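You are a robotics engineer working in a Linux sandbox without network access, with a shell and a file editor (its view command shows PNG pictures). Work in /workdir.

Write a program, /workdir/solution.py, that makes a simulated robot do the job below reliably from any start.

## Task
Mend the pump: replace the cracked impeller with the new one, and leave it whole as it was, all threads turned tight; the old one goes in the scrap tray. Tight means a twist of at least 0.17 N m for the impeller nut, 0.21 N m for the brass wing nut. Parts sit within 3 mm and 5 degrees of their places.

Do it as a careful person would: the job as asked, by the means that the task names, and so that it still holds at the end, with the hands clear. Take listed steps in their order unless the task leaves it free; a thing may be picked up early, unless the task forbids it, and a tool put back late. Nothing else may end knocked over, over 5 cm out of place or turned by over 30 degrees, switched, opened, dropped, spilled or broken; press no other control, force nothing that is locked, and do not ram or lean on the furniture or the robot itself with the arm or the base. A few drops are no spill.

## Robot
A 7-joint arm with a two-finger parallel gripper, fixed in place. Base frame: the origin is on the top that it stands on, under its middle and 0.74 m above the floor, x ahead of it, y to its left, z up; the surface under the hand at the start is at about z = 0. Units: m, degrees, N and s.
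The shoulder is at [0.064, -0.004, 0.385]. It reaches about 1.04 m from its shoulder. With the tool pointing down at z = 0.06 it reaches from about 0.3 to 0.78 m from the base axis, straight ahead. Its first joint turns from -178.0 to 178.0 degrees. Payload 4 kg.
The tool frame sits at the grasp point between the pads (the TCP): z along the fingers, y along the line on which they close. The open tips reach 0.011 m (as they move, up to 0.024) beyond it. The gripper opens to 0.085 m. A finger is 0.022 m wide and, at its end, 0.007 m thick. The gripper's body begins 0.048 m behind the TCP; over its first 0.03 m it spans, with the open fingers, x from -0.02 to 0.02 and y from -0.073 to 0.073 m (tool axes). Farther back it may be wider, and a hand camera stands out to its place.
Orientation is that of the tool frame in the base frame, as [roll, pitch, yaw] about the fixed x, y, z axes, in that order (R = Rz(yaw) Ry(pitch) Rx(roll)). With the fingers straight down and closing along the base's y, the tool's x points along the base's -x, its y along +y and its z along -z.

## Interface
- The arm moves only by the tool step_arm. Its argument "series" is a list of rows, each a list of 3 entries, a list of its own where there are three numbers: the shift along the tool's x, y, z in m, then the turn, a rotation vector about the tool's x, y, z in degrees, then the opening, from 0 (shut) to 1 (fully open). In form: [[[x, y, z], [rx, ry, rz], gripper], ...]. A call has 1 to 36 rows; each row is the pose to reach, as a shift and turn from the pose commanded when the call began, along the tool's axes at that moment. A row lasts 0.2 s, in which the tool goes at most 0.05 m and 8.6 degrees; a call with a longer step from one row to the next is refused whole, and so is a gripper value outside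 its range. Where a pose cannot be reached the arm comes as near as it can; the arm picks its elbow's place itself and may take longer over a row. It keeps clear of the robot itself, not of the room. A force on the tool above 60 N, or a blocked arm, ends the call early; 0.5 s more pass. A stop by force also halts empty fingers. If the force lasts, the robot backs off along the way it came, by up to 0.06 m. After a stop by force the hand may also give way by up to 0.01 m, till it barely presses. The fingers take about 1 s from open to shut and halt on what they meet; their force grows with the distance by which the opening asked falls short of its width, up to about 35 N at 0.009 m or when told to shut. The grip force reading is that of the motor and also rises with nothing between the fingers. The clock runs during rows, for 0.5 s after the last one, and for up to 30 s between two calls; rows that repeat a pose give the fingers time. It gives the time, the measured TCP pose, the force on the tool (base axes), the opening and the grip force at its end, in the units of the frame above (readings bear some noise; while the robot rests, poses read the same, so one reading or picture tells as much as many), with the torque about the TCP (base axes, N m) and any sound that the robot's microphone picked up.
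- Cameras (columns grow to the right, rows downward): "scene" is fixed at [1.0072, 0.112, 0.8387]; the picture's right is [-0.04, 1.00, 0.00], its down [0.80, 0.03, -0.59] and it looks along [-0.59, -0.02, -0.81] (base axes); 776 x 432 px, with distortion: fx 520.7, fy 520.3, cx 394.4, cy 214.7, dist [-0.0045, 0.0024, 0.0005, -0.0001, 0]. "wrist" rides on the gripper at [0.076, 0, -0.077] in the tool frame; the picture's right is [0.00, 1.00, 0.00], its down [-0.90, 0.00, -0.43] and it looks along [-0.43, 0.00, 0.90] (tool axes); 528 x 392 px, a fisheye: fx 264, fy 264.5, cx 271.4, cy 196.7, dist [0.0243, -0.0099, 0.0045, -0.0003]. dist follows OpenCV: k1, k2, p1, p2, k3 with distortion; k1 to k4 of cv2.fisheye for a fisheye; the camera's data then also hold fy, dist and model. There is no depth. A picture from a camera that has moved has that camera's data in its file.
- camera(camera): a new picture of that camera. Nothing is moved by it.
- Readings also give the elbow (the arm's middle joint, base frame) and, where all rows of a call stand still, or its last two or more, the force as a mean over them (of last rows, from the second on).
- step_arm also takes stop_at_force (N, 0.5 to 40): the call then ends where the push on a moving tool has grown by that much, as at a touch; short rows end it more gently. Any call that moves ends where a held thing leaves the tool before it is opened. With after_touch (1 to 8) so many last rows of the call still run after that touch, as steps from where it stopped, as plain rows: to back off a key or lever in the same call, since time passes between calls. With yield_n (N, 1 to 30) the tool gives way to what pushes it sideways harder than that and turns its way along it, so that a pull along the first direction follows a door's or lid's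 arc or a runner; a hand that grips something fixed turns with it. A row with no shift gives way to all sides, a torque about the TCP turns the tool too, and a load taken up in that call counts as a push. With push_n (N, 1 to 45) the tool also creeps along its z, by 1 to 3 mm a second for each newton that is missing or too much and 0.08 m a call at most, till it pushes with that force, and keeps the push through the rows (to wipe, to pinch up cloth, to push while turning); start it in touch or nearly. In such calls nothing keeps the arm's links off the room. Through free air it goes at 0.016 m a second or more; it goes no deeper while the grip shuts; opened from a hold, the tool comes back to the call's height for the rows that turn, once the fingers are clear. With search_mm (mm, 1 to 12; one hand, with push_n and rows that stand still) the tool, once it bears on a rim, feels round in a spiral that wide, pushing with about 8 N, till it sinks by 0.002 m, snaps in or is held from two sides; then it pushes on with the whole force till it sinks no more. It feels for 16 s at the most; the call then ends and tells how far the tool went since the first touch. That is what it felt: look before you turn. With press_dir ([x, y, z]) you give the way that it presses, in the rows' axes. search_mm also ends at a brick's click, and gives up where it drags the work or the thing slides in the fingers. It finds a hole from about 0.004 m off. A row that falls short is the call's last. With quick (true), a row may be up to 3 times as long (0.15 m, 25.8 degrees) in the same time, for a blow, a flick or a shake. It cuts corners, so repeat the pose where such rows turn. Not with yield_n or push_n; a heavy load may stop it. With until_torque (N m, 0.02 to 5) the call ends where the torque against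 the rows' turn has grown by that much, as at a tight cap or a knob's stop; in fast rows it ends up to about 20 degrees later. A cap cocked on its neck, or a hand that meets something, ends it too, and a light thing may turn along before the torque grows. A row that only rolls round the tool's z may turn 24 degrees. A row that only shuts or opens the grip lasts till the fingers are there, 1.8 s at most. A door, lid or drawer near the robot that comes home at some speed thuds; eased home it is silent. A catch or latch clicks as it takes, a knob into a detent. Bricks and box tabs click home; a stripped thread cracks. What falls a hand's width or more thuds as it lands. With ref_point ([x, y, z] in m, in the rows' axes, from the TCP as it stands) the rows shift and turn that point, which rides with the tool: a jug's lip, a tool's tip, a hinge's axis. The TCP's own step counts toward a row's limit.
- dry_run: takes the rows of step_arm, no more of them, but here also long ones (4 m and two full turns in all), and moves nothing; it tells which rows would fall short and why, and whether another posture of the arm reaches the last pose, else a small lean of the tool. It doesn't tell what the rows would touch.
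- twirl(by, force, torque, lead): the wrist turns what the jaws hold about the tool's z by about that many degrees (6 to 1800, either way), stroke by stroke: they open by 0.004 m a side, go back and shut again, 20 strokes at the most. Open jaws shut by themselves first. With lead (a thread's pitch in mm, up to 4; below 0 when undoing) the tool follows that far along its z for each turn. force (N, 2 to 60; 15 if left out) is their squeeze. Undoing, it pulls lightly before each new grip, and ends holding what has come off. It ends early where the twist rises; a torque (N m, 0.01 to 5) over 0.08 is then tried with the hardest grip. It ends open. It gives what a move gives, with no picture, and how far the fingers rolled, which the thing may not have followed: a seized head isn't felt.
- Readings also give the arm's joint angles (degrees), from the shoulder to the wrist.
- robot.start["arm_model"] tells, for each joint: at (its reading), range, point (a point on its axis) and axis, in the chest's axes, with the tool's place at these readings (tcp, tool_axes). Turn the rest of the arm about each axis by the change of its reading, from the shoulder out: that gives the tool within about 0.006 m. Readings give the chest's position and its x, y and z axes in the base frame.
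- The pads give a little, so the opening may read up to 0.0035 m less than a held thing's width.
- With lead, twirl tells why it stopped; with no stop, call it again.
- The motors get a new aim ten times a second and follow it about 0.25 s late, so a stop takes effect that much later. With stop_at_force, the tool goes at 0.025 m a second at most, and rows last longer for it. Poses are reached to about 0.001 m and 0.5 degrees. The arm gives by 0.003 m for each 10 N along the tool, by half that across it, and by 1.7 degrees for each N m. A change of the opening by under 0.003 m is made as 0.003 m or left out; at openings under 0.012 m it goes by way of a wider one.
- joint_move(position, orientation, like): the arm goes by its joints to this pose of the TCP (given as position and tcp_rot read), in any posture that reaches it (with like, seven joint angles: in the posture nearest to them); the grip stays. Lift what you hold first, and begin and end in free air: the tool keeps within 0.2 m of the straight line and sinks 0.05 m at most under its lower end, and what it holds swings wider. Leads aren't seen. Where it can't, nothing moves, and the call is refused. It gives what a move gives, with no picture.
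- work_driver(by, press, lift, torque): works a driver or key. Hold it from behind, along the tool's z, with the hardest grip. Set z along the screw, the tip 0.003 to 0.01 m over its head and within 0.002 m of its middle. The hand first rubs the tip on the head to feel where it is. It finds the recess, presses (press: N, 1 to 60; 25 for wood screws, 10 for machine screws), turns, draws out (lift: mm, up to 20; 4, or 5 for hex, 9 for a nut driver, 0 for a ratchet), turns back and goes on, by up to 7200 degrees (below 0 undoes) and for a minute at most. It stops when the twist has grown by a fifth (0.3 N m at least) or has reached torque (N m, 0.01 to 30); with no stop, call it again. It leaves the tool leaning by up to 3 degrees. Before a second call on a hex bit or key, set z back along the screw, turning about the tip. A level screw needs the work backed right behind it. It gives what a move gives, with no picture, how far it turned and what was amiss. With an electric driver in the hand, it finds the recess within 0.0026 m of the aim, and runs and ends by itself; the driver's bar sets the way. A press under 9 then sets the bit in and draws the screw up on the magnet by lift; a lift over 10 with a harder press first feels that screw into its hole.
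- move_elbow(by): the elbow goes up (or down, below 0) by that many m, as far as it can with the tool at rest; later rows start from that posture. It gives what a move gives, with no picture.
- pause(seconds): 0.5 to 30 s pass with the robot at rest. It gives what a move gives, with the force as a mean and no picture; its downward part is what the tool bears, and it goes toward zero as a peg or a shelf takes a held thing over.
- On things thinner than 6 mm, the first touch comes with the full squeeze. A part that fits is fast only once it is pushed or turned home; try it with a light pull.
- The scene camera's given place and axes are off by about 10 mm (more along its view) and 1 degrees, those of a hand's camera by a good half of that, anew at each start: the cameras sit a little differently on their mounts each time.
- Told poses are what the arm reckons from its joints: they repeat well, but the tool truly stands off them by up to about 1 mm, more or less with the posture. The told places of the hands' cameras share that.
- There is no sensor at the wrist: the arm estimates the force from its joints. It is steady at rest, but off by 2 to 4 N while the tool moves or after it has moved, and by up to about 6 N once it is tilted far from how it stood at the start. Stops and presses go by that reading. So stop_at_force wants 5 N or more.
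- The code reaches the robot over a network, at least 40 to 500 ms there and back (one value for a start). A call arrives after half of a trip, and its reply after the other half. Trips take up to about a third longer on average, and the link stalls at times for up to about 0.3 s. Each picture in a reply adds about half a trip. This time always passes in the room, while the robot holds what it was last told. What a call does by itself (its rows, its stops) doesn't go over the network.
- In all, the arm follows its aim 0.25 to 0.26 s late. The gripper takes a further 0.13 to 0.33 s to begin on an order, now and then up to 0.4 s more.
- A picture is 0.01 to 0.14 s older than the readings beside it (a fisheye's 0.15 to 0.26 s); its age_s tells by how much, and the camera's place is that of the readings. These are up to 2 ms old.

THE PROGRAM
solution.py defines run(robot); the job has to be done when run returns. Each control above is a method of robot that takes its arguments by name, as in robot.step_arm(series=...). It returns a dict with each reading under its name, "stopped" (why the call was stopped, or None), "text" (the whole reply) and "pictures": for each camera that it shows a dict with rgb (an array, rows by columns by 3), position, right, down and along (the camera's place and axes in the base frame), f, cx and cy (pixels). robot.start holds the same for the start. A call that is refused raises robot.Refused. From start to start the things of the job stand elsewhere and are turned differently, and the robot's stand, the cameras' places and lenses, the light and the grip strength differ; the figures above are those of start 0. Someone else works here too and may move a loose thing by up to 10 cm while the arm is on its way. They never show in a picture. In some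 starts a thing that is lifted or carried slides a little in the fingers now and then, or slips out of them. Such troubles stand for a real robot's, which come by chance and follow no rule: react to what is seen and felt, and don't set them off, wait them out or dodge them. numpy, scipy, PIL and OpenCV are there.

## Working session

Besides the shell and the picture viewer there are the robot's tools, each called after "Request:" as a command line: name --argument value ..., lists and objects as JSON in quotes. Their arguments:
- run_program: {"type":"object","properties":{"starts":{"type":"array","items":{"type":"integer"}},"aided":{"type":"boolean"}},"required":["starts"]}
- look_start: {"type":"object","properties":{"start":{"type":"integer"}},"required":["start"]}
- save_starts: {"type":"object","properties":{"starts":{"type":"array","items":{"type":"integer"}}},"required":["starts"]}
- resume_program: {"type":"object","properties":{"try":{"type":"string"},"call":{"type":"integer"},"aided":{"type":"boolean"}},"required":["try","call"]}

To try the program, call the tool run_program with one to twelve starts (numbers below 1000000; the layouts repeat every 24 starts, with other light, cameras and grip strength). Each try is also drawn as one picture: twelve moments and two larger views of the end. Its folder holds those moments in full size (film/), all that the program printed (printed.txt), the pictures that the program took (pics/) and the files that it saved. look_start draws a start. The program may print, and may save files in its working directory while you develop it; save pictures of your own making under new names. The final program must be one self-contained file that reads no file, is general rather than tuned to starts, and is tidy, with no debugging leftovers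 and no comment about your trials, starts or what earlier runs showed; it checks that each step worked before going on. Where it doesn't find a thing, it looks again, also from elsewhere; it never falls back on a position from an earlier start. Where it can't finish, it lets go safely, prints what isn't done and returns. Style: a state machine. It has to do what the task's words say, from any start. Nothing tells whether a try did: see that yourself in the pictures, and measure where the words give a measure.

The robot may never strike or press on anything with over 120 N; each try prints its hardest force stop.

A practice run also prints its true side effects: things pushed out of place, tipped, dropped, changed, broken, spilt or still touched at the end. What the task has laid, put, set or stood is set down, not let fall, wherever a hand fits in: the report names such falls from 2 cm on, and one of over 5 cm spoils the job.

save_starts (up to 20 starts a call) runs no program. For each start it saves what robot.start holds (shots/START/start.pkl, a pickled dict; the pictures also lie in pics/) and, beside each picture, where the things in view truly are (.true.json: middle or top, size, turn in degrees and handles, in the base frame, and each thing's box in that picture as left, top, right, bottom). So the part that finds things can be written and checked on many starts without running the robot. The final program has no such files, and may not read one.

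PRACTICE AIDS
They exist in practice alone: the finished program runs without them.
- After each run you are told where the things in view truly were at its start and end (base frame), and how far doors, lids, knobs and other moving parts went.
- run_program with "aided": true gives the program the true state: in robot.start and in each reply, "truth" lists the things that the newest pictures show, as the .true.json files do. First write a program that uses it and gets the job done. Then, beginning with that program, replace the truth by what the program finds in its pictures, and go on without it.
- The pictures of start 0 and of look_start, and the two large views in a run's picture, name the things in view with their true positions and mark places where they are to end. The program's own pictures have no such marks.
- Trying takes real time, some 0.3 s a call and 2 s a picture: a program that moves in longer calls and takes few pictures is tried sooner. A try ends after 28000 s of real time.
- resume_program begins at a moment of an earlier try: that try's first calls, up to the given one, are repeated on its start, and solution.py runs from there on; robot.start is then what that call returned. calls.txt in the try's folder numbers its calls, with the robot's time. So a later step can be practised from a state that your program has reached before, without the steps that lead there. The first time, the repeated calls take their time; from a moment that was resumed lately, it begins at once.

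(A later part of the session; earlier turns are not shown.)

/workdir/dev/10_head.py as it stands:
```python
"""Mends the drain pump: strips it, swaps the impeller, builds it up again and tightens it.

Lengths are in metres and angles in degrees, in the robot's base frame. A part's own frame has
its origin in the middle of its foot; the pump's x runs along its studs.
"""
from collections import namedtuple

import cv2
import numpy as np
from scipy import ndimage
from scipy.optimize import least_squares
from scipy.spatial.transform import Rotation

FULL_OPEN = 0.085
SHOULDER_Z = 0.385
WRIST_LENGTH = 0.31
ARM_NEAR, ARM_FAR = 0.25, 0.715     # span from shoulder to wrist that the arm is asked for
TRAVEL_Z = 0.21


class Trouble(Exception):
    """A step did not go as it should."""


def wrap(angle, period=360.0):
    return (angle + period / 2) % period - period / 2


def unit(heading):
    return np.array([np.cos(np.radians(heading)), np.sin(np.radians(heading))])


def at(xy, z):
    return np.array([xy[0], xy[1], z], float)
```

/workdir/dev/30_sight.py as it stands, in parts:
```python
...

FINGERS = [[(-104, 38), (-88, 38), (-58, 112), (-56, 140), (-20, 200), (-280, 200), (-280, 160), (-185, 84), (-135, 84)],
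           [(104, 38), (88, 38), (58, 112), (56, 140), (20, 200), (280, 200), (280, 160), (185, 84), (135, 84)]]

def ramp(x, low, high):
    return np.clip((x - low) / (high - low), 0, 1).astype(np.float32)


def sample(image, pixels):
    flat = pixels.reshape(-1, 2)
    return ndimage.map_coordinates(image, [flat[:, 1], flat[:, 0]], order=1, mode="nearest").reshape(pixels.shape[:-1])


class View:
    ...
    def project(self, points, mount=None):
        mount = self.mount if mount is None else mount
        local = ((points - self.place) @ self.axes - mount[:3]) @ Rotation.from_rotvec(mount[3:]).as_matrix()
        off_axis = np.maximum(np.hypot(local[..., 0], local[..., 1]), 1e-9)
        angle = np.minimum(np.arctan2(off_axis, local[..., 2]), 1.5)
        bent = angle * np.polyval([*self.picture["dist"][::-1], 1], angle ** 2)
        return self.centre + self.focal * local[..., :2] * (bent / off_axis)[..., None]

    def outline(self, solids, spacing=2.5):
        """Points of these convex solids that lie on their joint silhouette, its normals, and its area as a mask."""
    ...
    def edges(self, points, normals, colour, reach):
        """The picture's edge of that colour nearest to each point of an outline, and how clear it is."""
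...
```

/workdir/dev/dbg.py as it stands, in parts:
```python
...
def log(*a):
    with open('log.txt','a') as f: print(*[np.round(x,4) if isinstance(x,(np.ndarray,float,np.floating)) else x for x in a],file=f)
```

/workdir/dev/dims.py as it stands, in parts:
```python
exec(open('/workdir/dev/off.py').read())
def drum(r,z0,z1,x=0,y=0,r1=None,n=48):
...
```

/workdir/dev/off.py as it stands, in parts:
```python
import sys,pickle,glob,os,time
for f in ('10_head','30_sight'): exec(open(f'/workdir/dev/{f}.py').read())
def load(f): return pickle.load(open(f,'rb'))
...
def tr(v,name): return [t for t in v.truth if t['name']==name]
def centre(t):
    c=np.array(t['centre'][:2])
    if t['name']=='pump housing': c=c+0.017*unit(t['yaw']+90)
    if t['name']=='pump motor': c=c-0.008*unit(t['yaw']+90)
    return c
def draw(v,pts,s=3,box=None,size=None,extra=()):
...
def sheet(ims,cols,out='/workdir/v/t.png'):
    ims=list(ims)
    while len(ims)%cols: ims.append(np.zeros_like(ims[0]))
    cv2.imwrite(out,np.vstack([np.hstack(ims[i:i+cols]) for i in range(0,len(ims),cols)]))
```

View /workdir/v/t.png

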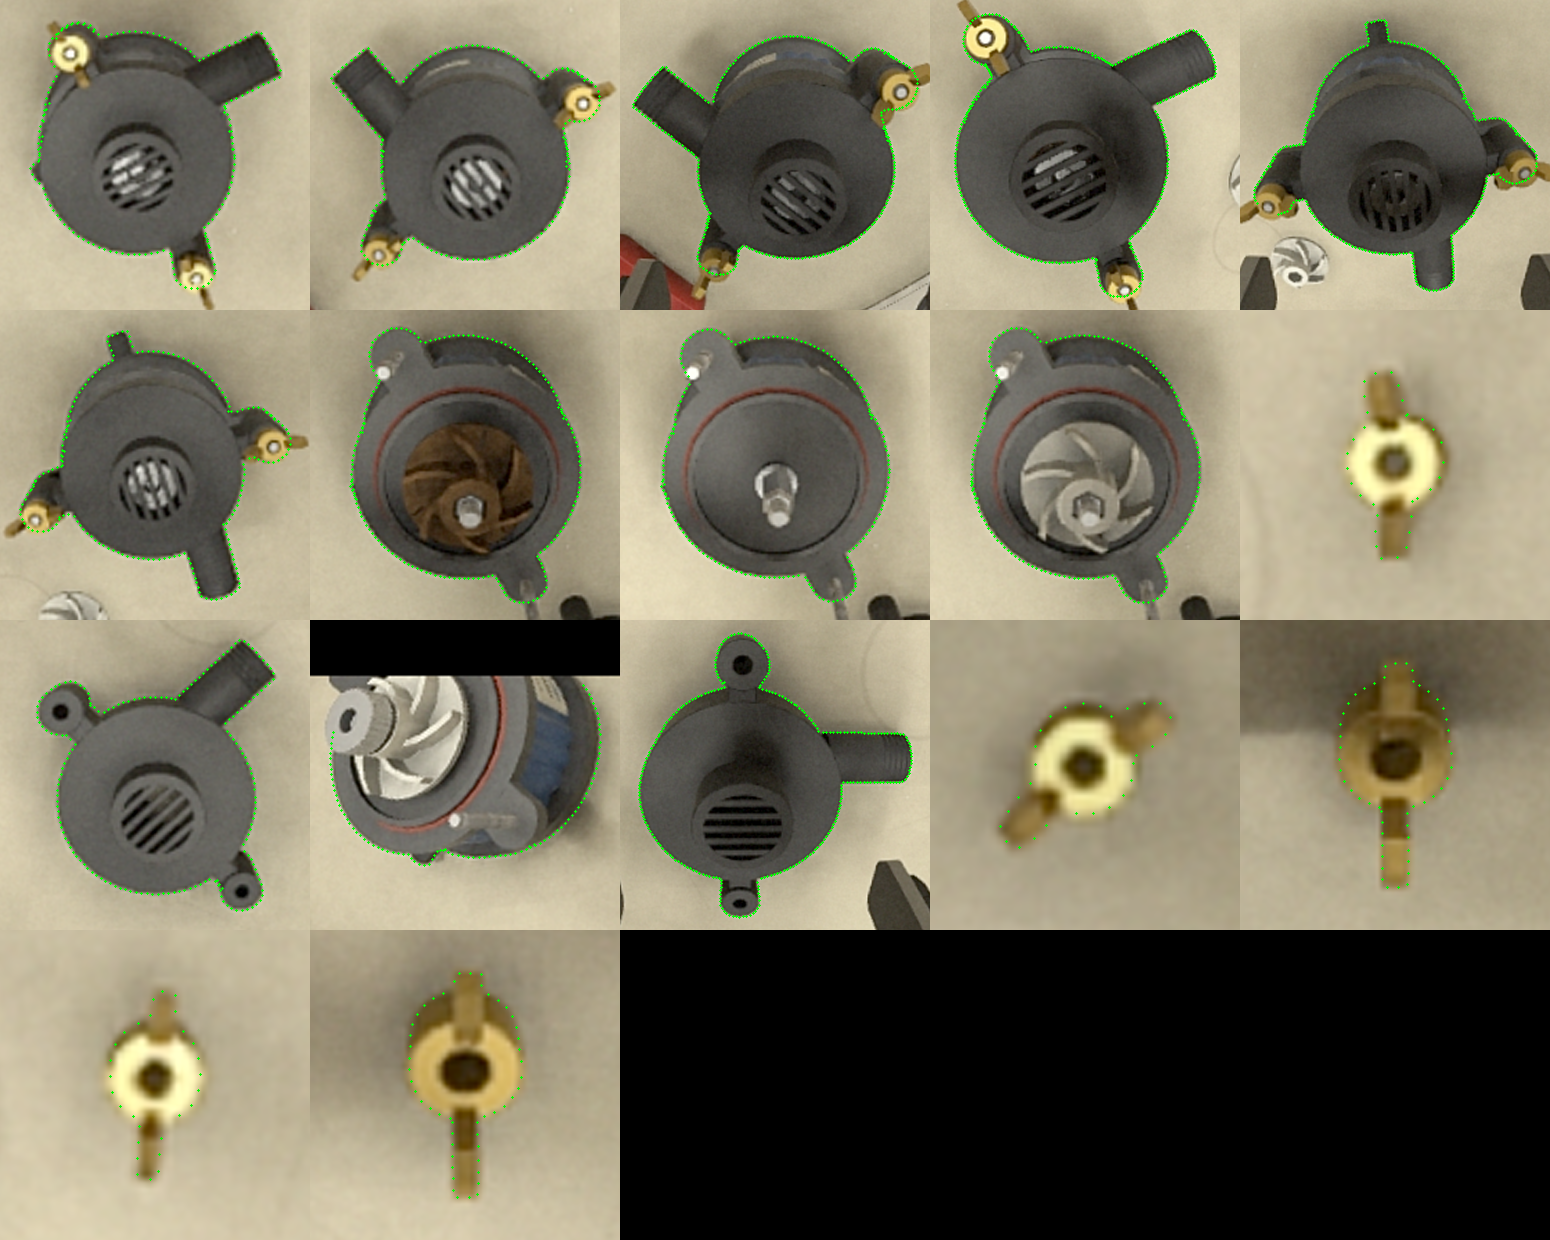

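```bash
cd /workdir
cat > dev/15_shapes.py <<'E'
# ---------------------------------------------------------------- the things

Pose = namedtuple("Pose", "rot place")
Piece = namedtuple("Piece", "solids colour facing", defaults=[None])
Kind = namedtuple("Kind", "name pieces radius height period rests")


def spin(axes, angles):
    return Rotation.from_euler(axes, angles, degrees=True).as_matrix()


def upright(xy, z, yaw):
    return Pose(spin("z", yaw), at(xy, z))


def put(points, pose):
    return np.asarray(points) @ pose.rot.T + pose.place


def yaw_of(pose):
    return bearing_of(pose.rot[:, 0])


def tilt_of(pose):
    return np.degrees(np.arccos(np.clip(pose.rot[2, 2], -1, 1)))


def drum(radius, low, high, x=0.0, y=0.0, sides=40):
    """The corners of an upright round bar; this and the other shapes are given in millimetres."""
    ring = unit(np.arange(sides) * 360 / sides).T * radius + [x, y]
    return np.vstack([np.column_stack([ring, np.full(sides, z)]) for z in (low, high)]) / 1000


def pipe(radius, start, end, x, z):
    return drum(radius, start, end, x, z, 20)[:, [0, 2, 1]]


def plate(corners, thickness):
    return np.array([[x, y, z] for x, z in corners for y in (-thickness / 2, thickness / 2)]) / 1000


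def bore(radius, z, facing, sides=20):
    return Piece([drum(radius, z, z, sides=sides)[:sides] @ spin("z", 30)], "dark", facing)


WING_PLATE = np.array([(5, 1), (12, 5), (15.7, 11.5), (15.4, 17.8), (12.2, 19.8), (8.4, 17.5)])
WING_SHAPE = [drum(7.8, 0, 10, sides=20), plate(WING_PLATE, 3.4), plate(WING_PLATE * [-1, 1], 3.4)]
MOTOR_SHAPE = [drum(56, 0, 20), drum(48, 0, 75), drum(51, 68.5, 78), pipe(7, 40, 71.5, 0, 10),
               np.vstack([drum(11, 68.5, 78, x, sides=20) for x in (-62, 62)])]
HOUSING_SHAPE = [drum(47, 0, 29), drum(22, 0, 52), pipe(12.3, -20, -81.5, 16, 14.5),
                 drum(10.6, 0, 32, -62, sides=20), drum(10.6, 0, 32, 62, sides=20),
                 plate([(-60, 0), (60, 0), (60, 25.5), (-60, 25.5)], 14.4)]
IMPELLER_SHAPE = [drum(28, 0, 3), drum(11, 0, 25, sides=20), np.vstack([drum(24, 0, 7), drum(11, 0, 17)])]
TRAY_SHAPE = [np.vstack([drum(12, 0, 32, x, y, 12) for x in (-58, 58) for y in (-43, 43)])]
STUDS = np.array([[-0.062, 0, 0.110], [0.062, 0, 0.110]])
FLANGE_Z = 0.078
CLOSED_SHAPE = MOTOR_SHAPE + [solid + [0, 0, FLANGE_Z] for solid in HOUSING_SHAPE]

# The ways in which a thing can lie: turned about its own z, then tipped about x.
STANDING = [(0, 0)]
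IMPELLER_RESTS = STANDING + [(0, 138), (0, 180)]
MOTOR = Kind("motor", [Piece(MOTOR_SHAPE, "dark")], 0.056, 0.078, 360, STANDING)
CLOSED = Kind("closed pump", [Piece(CLOSED_SHAPE, "dark")], 0.056, 0.13, 360, STANDING)
PUMP = Kind("pump", [Piece(CLOSED_SHAPE, "dark"), Piece([s + stud for s in WING_SHAPE for stud in STUDS], "brass")],
            0.056, 0.13, 360, STANDING)
TRAY = Kind("scrap tray", [Piece(TRAY_SHAPE, "red")], 0.06, 0.032, 180, STANDING)
WING = Kind("wing nut", [Piece(WING_SHAPE, "brass")], 0.01, 0.02, 180, STANDING + [(22, 90), (-22, 90), (0, 180)])
HOUSING = Kind("housing", [Piece(HOUSING_SHAPE, "dark")], 0.047, 0.052, 360, STANDING + [(0, 180)])
NUT = Kind("impeller nut", [Piece([drum(12, 0, 15)], "grey"), bore(4.2, 15, 1), bore(4.2, 0, -1)],
           0.012, 0.015, 15, STANDING + [(0, 90)])
NEW = Kind("new impeller", [Piece(IMPELLER_SHAPE, "grey"), bore(7.3, 25, 1, 6), bore(7.3, 0, -1, 6)],
           0.028, 0.025, 60, IMPELLER_RESTS)
OLD = Kind("cracked impeller", [Piece(IMPELLER_SHAPE, "brass")] + NEW.pieces[1:], 0.028, 0.025, 60, IMPELLER_RESTS)


E
python3 - <<'E'
s=open('/workdir/dev/10_head.py').read()
s=s.replace('''def at(xy, z):''','''def bearing_of(vector):
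    return np.degrees(np.arctan2(vector[1], vector[0]))


def at(xy, z):''')
open('/workdir/dev/10_head.py','w').write(s)
s=open('/workdir/dev/30_sight.py').read()
a=s.index('FINGERS = '); b=s.index('def ramp')
s=s[:a]+'''ON_BENCH = np.array([0.01, 0.01, 0, 0, 0, 0.2])         # how far a fit may shift and turn a pose
ANYHOW = np.array([0.01, 0.01, 0.01, 0.2, 0.2, 0.2])
MOUNT_SLACK = np.array([0.005, 0.005, 0.008, 0.01, 0.01, 0.01])

Sighting = namedtuple("Sighting", "pose quality")


'''+s[b:]
s+='''
    def matches(self, pieces, pose, reach):
        """For each piece in sight: outline points in the thing's frame, normals, the edges found, and their weight."""
        toward = (self.place - pose.place) / np.linalg.norm(self.place - pose.place)
        for piece in pieces:
            if piece.facing is None or piece.facing * pose.rot[:, 2] @ toward > 0.5:
                points, normals, _ = self.outline([put(solid, pose) for solid in piece.solids])
                if len(points):
                    found, weight = self.edges(points, normals, piece.colour, reach)
                    if piece.colour == "dark" and piece.facing is None:
                        weight = weight * (1 - sample(self.shade["brass"], found + 2 * normals))
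                    yield (points - pose.place) @ pose.rot, normals, found, weight


def nudged(pose, change):
    return Pose(Rotation.from_rotvec(change[3:]).as_matrix() @ pose.rot, pose.place + change[:3])


def fit(views, kind, pose, slack=ON_BENCH, reaches=(5, 3, 2, 2), calibrate=False):
    """Draws a thing's outline onto the edges in the views; `calibrate` corrects the camera's mount as well."""
    scale = np.concatenate([slack, MOUNT_SLACK * calibrate])
    free, mount = np.flatnonzero(scale), views[0].mount
    state = np.concatenate([np.zeros(6), mount / MOUNT_SLACK])

    def misses(state, matches):
        now = nudged(pose, state[:6] * slack)
        return np.concatenate([((view.project(put(points, now), state[6:] * MOUNT_SLACK) - found) * normals).sum(1)
                               for view, points, normals, found, _ in matches])

    for reach in reaches:
        matches = [(view, *match) for view in views
                   for match in view.matches(kind.pieces, nudged(pose, state[:6] * slack), reach)]
        if not matches:
            return Sighting(pose, 0.0)
        clearness = np.concatenate([match[4] for match in matches])
        miss = misses(state, matches)
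        slope = np.column_stack([(misses(state + 0.01 * np.eye(12)[k], matches) - miss) / 0.01 for k in free])
        step = np.zeros(len(free))
        for _ in range(4):
            weighted = slope.T * clearness / (1 + ((miss + slope @ step) * 3 / reach) ** 2)
            step = -np.linalg.solve(weighted @ slope + np.eye(len(free)), weighted @ miss + state[free])
        state[free] += step
        mount[:] = state[6:] * MOUNT_SLACK
    pose = nudged(pose, state[:6] * slack)
    support = np.sum(clearness * ramp(np.abs(misses(state, matches)), 1.6, 0.8)) / (len(clearness) + 3)
    return Sighting(pose, support * filling(views, kind, put(core(kind), pose)))


def core(kind):
    """Points just inside the corners of a thing."""
    corners = [solid[::max(1, len(solid) // 14)] for solid in kind.pieces[0].solids]
    return np.vstack([0.8 * points + 0.2 * points.mean(axis=0) for points in corners])


def filling(views, kind, points):
    """The share of these points (along the last axis but one) that show the thing's colour."""
    shown, seen = 0.0, 1.0
    for view in views:
        pixels = view.project(points)
        clear = sample(view.clear, pixels)
        shown = shown + (clear * sample(view.shade[kind.pieces[0].colour], pixels)).sum(axis=-1)
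        seen = seen + clear.sum(axis=-1)
    return shown / seen


def grid(centre, radius, cell):
    steps = np.arange(-radius, radius + cell / 2, cell)
    return np.stack(np.meshgrid(steps + centre[0], steps + centre[1], indexing="ij"), axis=-1)


def patches(views, kind, centre, radius, floor):
    """Places round the centre that have the thing's colour over its size and no farther, the likeliest first."""
    cell = kind.radius / 5
    places = grid(centre, radius + 2 * kind.radius, cell)
    points = np.dstack([places, np.full(places.shape[:2], floor + kind.height / 2)])[:, :, None]
    colour = filling(views, kind, points) * (1 + 1 / len(views))
    response = ndimage.gaussian_filter(colour, 3) - ndimage.gaussian_filter(colour, 8)
    peak = (response == ndimage.maximum_filter(response, 9)) & (response > 0.12)
    peak &= np.linalg.norm(places - centre[:2], axis=-1) < radius
    return places[peak][np.argsort(-response[peak])]


def guesses(views, kind, place, floor):
    """For each way of lying, the poses about this place that the colours bear out best."""
    shifts = np.array([at(xy, 0) for xy in grid(place, 0.4 * kind.radius, 0.1 * kind.radius).reshape(-1, 2)])
    corners = np.vstack(kind.pieces[0].solids)
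    for turn, tip in kind.rests:
        rest = spin("zx", [turn, tip])
        yaws = np.arange(0, kind.period if tip % 180 == 0 else 360, 10)
        rots = spin("z", yaws) @ rest
        offsets = -rots[:, :, 2] * [1, 1, 0] * kind.height / 2 + [0, 0, floor - (corners @ rest[2]).min()]
        points = np.einsum("yij,pj->ypi", rots, core(kind)) + offsets[:, None]
        score = filling(views, kind, points[:, None] + shifts[:, None])
        middles = [np.average(shifts, axis=0, weights=np.exp(40 * row)) for row in score]
        order = np.argsort(-score.max(axis=1))
        other = [k for k in order if abs(wrap(yaws[k] - yaws[order[0]], kind.period if tip == 0 else 360)) >= 20]
        for k in [order[0]] + other[:1 + (kind.period == 60 and tip == 0) * 2]:
            yield Pose(rots[k], middles[k] + offsets[k])


def find(views, kind, centre, radius, floor=0.0, most=4):
    """Sightings of a kind of thing round a place, the best first."""
    sightings = []
    for place in patches(views, kind, centre, radius, floor)[:most]:
        tries = [fit(views, kind, pose) for pose in guesses(views, kind, place, floor)]
        sightings.append(max(tries, key=lambda sighting: sighting.quality))
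    return sorted(sightings, key=lambda sighting: -sighting.quality)


'''
open('/workdir/dev/30_sight.py','w').write(s)
s=open('/workdir/dev/off.py').read().replace("('10_head','30_sight')","('10_head','15_shapes','30_sight')")
s+='''
MOUNTS=pickle.load(open('/workdir/dev/fit.pk','rb'))[1]
def show(v,kind,pose,size=260):
    pts=[v.outline([put(s,pose) for s in p.solids])[0] for p in kind.pieces if p.facing is None or p.facing*pose.rot[2,2]>0]
    pts=np.vstack(pts+[pose.place[None]]); return draw(v,pts,size=size)
def label(im,t): cv2.putText(im,t,(3,14),0,0.45,(0,255,255),1); return im
'''
open('/workdir/dev/off.py','w').write(s)
E
cat > dev/t_find.py <<'E'
exec(open('/workdir/dev/off.py').read())
K=dict(wing=(WING,'brass wing nut'),nut=(NUT,'impeller nut'),new=(NEW,'impeller'),housing=(HOUSING,'pump housing'),tray=(TRAY,'scrap tray'))
ims=[]
for k in sys.argv[1].split(','):
  kind,name=K[k]
  for tag in sys.argv[2].split(','):
    print('==',k,tag)
    for d,m in MOUNTS.items():
        for f in sorted(glob.glob(f'{d}/*_{k}_{tag}.pkl'))[:1]:
            v=view(f,m.copy()); t=min(tr(v,name),key=lambda t:np.linalg.norm(v.project(np.array(t['centre']))-v.centre)); c=centre(t); t0=time.time()
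            S=find([v],kind,c+[0.02,0.01],0.2)
            if not S: print(f,'NONE'); continue
            s=min(S,key=lambda s:np.linalg.norm(s.pose.place[:2]-c))
            print(d[5:],np.round((s.pose.place[:2]-c)*1000,1),round(wrap(yaw_of(s.pose)-t['yaw'],kind.period),1),'tilt',round(tilt_of(s.pose)),'q %.2f'%s.quality,[round(float(x.quality),2) for x in S if x is not s],'%.1fs'%(time.time()-t0))
            ims.append(label(show(v,kind,s.pose,195),d[9:]+' '+tag))
sheet(ims,8)
E
python3 dev/t_find.py wing,nut,new wide,close
```

```text
== wing wide
019_start1 [-0.2  0.6] 0.3 tilt 0 q 0.20 [0.55] 0.2s
021_start4 [ 0.9 -0. ] -0.3 tilt 0 q 0.15 [0.66, 0.16] 0.3s
021_start5 [-1.2 -0.4] -0.4 tilt 0 q 0.45 [] 0.1s
021_start9 [1.5 0.9] -0.4 tilt 0 q 0.47 [0.73, 0.14, 0.09] 0.3s
021_start12 [-0.7 -1.1] -0.1 tilt 0 q 0.23 [0.54] 0.2s
021_start16 [-2.   0.7] -0.2 tilt 0 q 0.39 [] 0.1s
021_start17 [-0.9  0.2] -0.3 tilt 0 q 0.60 [0.69] 0.2s
021_start20 [-0.  -0.2] -0.4 tilt 0 q 0.17 [] 0.1s
== wing close
019_start1 [0.  0.3] 0.5 tilt 0 q 0.85 [0.79] 0.2s
021_start4 [ 0.7 -0. ] -0.2 tilt 0 q 0.83 [] 0.1s
021_start5 [-0.7 -0.1] -0.5 tilt 0 q 0.88 [0.85] 0.2s
021_start9 [1.  0.8] -0.2 tilt 0 q 0.79 [0.91, 0.08, 0.04] 0.3s
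021_start12 [-0.5 -1.1] -0.2 tilt 0 q 0.86 [0.91] 0.2s
021_start16 [-1.3  1.3] -0.6 tilt 0 q 0.88 [] 0.1s
021_start17 [-0.6 -0.1] 0.1 tilt 0 q 0.80 [] 0.1s
021_start20 [-0.1  0.1] -0.0 tilt 0 q 0.79 [0.54] 0.2s
== nut wide
019_start1 [-5.6 -4.4] -1.7 tilt 90 q 0.63 [0.21, 0.07, 0.01] 0.1s
021_start4 [-6.4 -2.6] 5.7 tilt 90 q 0.62 [0.17, 0.01] 0.1s
021_start5 [ 3.8 -7.2] -0.9 tilt 90 q 0.34 [0.22, 0.07, 0.06] 0.1s
021_start6 [-7.6  3.9] -7.5 tilt 90 q 0.48 [0.16, 0.09, 0.05] 0.1s
021_start9 [0.6 7.5] -1.8 tilt 90 q 0.57 [0.0] 0.0s
021_start12 [-1.6 -7.8] -4.0 tilt 90 q 0.58 [0.12, 0.07, 0.06] 0.1s
021_start16 [3.5 6.3] -0.3 tilt 90 q 0.53 [0.21, 0.21, 0.09] 0.1s
021_start17 [-5.  -6.5] -1.2 tilt 90 q 0.51 [0.21, 0.16, 0.02] 0.1s
021_start20 [-0.5 -8. ] -1.2 tilt 90 q 0.63 [0.16, 0.1, 0.09] 0.1s
== nut close
019_start1 [-0.2  8.3] -6.8 tilt 90 q 0.07 [0.1, 0.09, 0.06] 0.1s
021_start4 [-6.5  5. ] 0.1 tilt 90 q 0.22 [0.23, 0.22, 0.01] 0.1s
021_start5 [-3.7 -8.3] -0.1 tilt 90 q 0.08 [0.21, 0.18] 0.1s
021_start6 [-1.4  6.3] 7.3 tilt 90 q 0.06 [0.07, 0.06, 0.05] 0.1s
021_start9 [-0.2 -8.5] -1.2 tilt 90 q 0.12 [0.02, 0.01, 0.0] 0.1s
021_start12 [-8.3 -0.9] 4.0 tilt 90 q 0.15 [0.09, 0.07, 0.04] 0.1s
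021_start16 [-8.4 -4.7] -2.5 tilt 90 q 0.21 [] 0.0s
021_start17 [-6.   5.8] -4.2 tilt 90 q 0.15 [0.1, 0.02, 0.01] 0.1s
021_start20 [ 2.8 -6.8] -4.8 tilt 90 q 0.09 [] 0.0s
== new wide
019_start1 [-0.4  1.5] 10.9 tilt 0 q 0.23 [] 0.1s
021_start4 [6.  2.9] -1.8 tilt 138 q 0.20 [0.11, 0.03] 0.2s
021_start5 [ 0.1 -0.8] 19.0 tilt 0 q 0.35 [0.06, 0.06] 0.2s
021_start6 [ 1.4 -1.1] -14.6 tilt 180 q 0.24 [] 0.1s
021_start9 [3.5 3.6] 29.3 tilt 138 q 0.27 [0.17, 0.12, 0.04] 0.3s
021_start12 [-1.2 -1. ] 29.4 tilt 0 q 0.34 [0.04] 0.1s
021_start16 [-1.1 -0. ] -18.6 tilt 0 q 0.32 [0.05] 0.1s
021_start17 [ 2.1 -0.7] 18.6 tilt 180 q 0.29 [] 0.1s
021_start20 [-0.5  0. ] -5.7 tilt 0 q 0.32 [0.11, 0.06, 0.03] 0.3s
== new close
019_start1 [-0.9  1.2] 8.0 tilt 0 q 0.16 [] 0.1s
021_start4 [0.6 0.7] 10.1 tilt 0 q 0.26 [0.06] 0.1s
021_start5 [-0.  0.] 7.1 tilt 0 q 0.16 [0.47, 0.19, 0.08] 0.3s
021_start6 [-0.9 -0.1] 4.1 tilt 0 q 0.07 [] 0.1s
021_start9 [0.2 1. ] -8.5 tilt 0 q 0.27 [0.12, 0.11, 0.08] 0.3s
021_start12 [6.6 3.8] 29.9 tilt 138 q 0.11 [0.05, 0.03] 0.2s
021_start16 [ 10.1 -12.9] 0.1 tilt 180 q 0.02 [0.05] 0.1s
021_start17 [-1.5 -0.7] 17.1 tilt 0 q 0.09 [0.0, 0.0] 0.2s
021_start20 [0.3 0.4] 21.0 tilt 0 q 0.08 [0.03] 0.1s
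```

View /workdir/v/t.png

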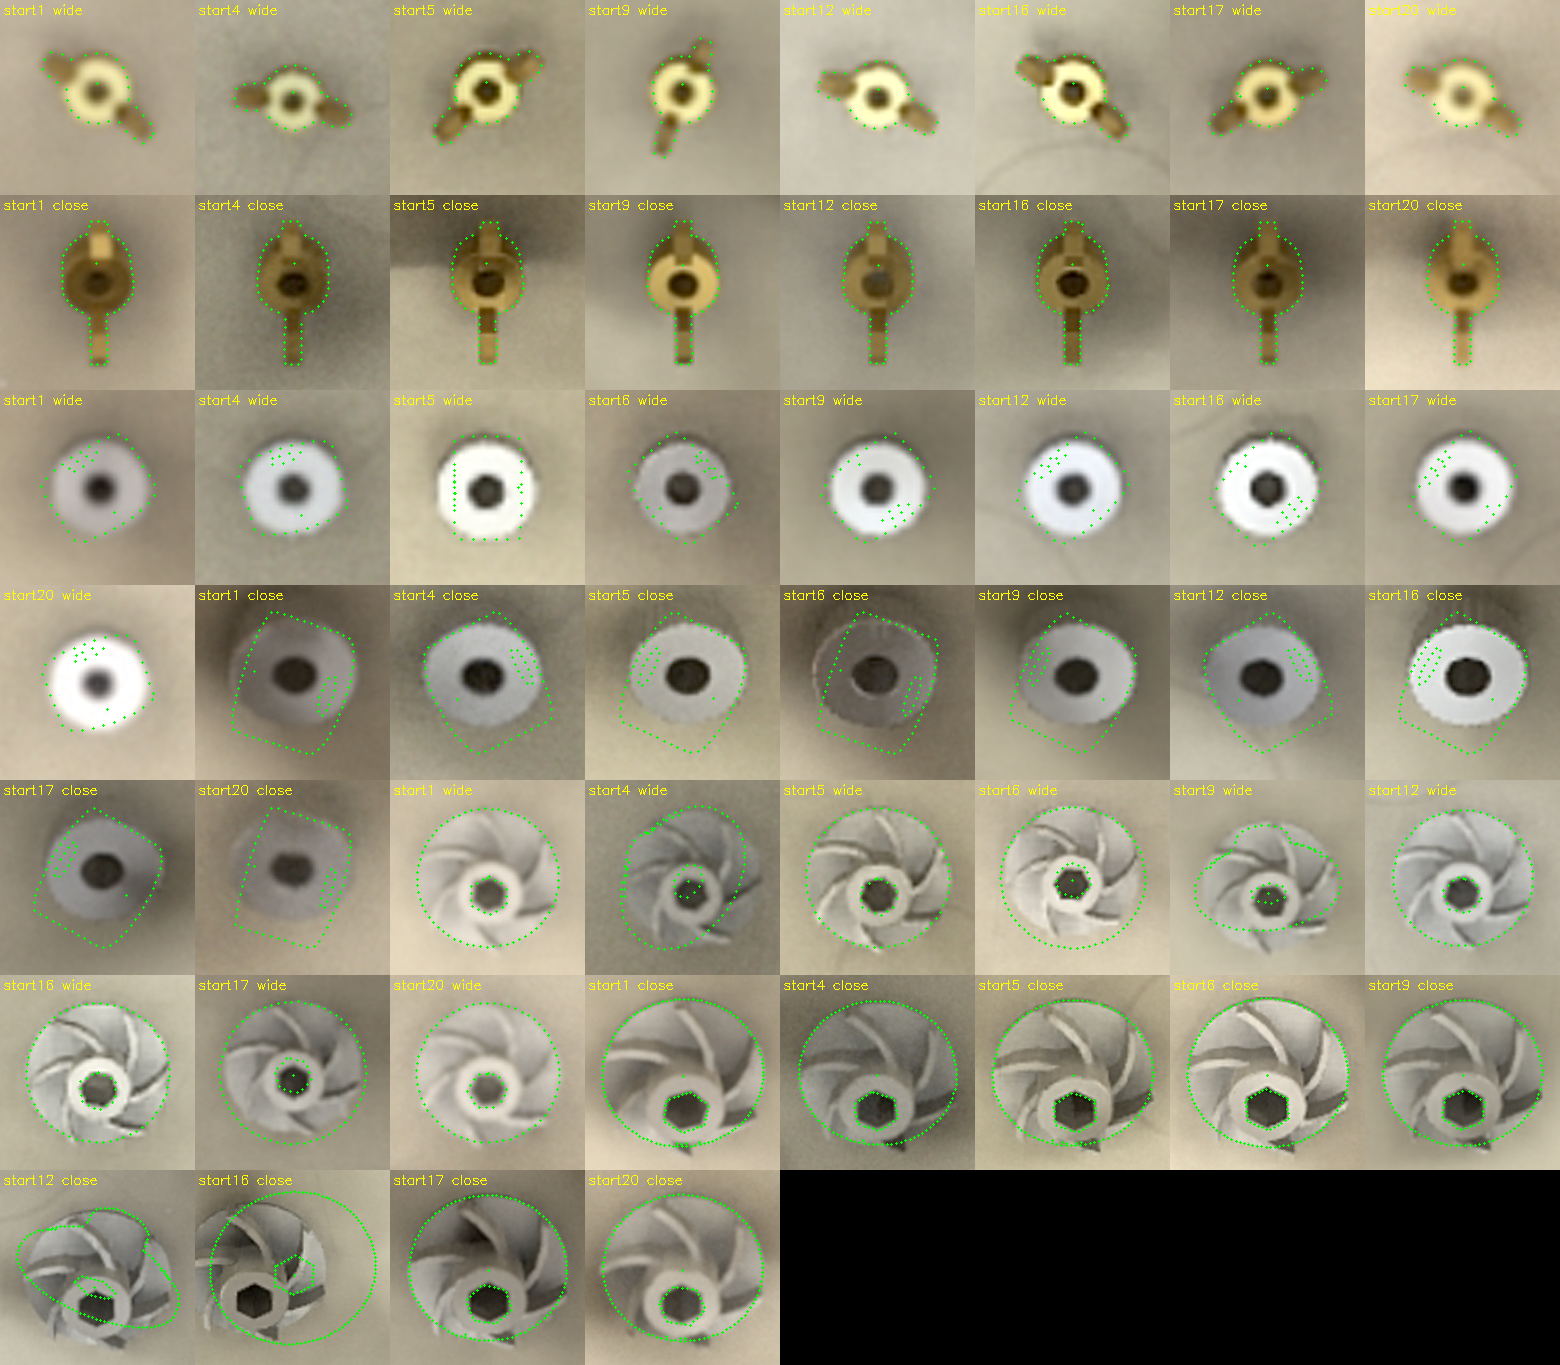

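```bash
cd /workdir && cat > dev/t_map.py <<'E'
exec(open('/workdir/dev/off.py').read())
ims=[]
for k,tag,w,ss in (('nut','close',36,(4,6,17,20)),('new','close',58,(4,6,12,16,17,20)),('new','wide',36,(4,9))):
  for s in ss:
    d=f'runs/021_start{s}'; v=view(glob.glob(f'{d}/*_{k}_{tag}.pkl')[0],MOUNTS[d].copy()); t=tr(v,dict(nut='impeller nut',new='impeller')[k])[0]
    c=v.project(np.array(t['centre'])).astype(int); sl=np.s_[c[1]-w:c[1]+w,c[0]-w:c[0]+w]
    rgb=v.picture['rgb'].astype(np.float32); r,g,b=np.moveaxis(np.log(cv2.GaussianBlur(rgb,(0,0),0.8)+6),2,0); cool=(b-(r+g)/2)[sl]; cool-=np.median(cool)
    for m in (rgb[sl][...,::-1],np.dstack([128+cool*800]*3),np.dstack([v.shade['grey'][sl]*255]*3),np.dstack([v.shade['bench'][sl]*255]*3)):
        ims.append(cv2.resize(np.clip(m,0,255).astype(np.uint8),(190,190),interpolation=cv2.INTER_CUBIC))
sheet(ims,8)
E
python3 dev/t_map.py
```

```text
(no output)
```

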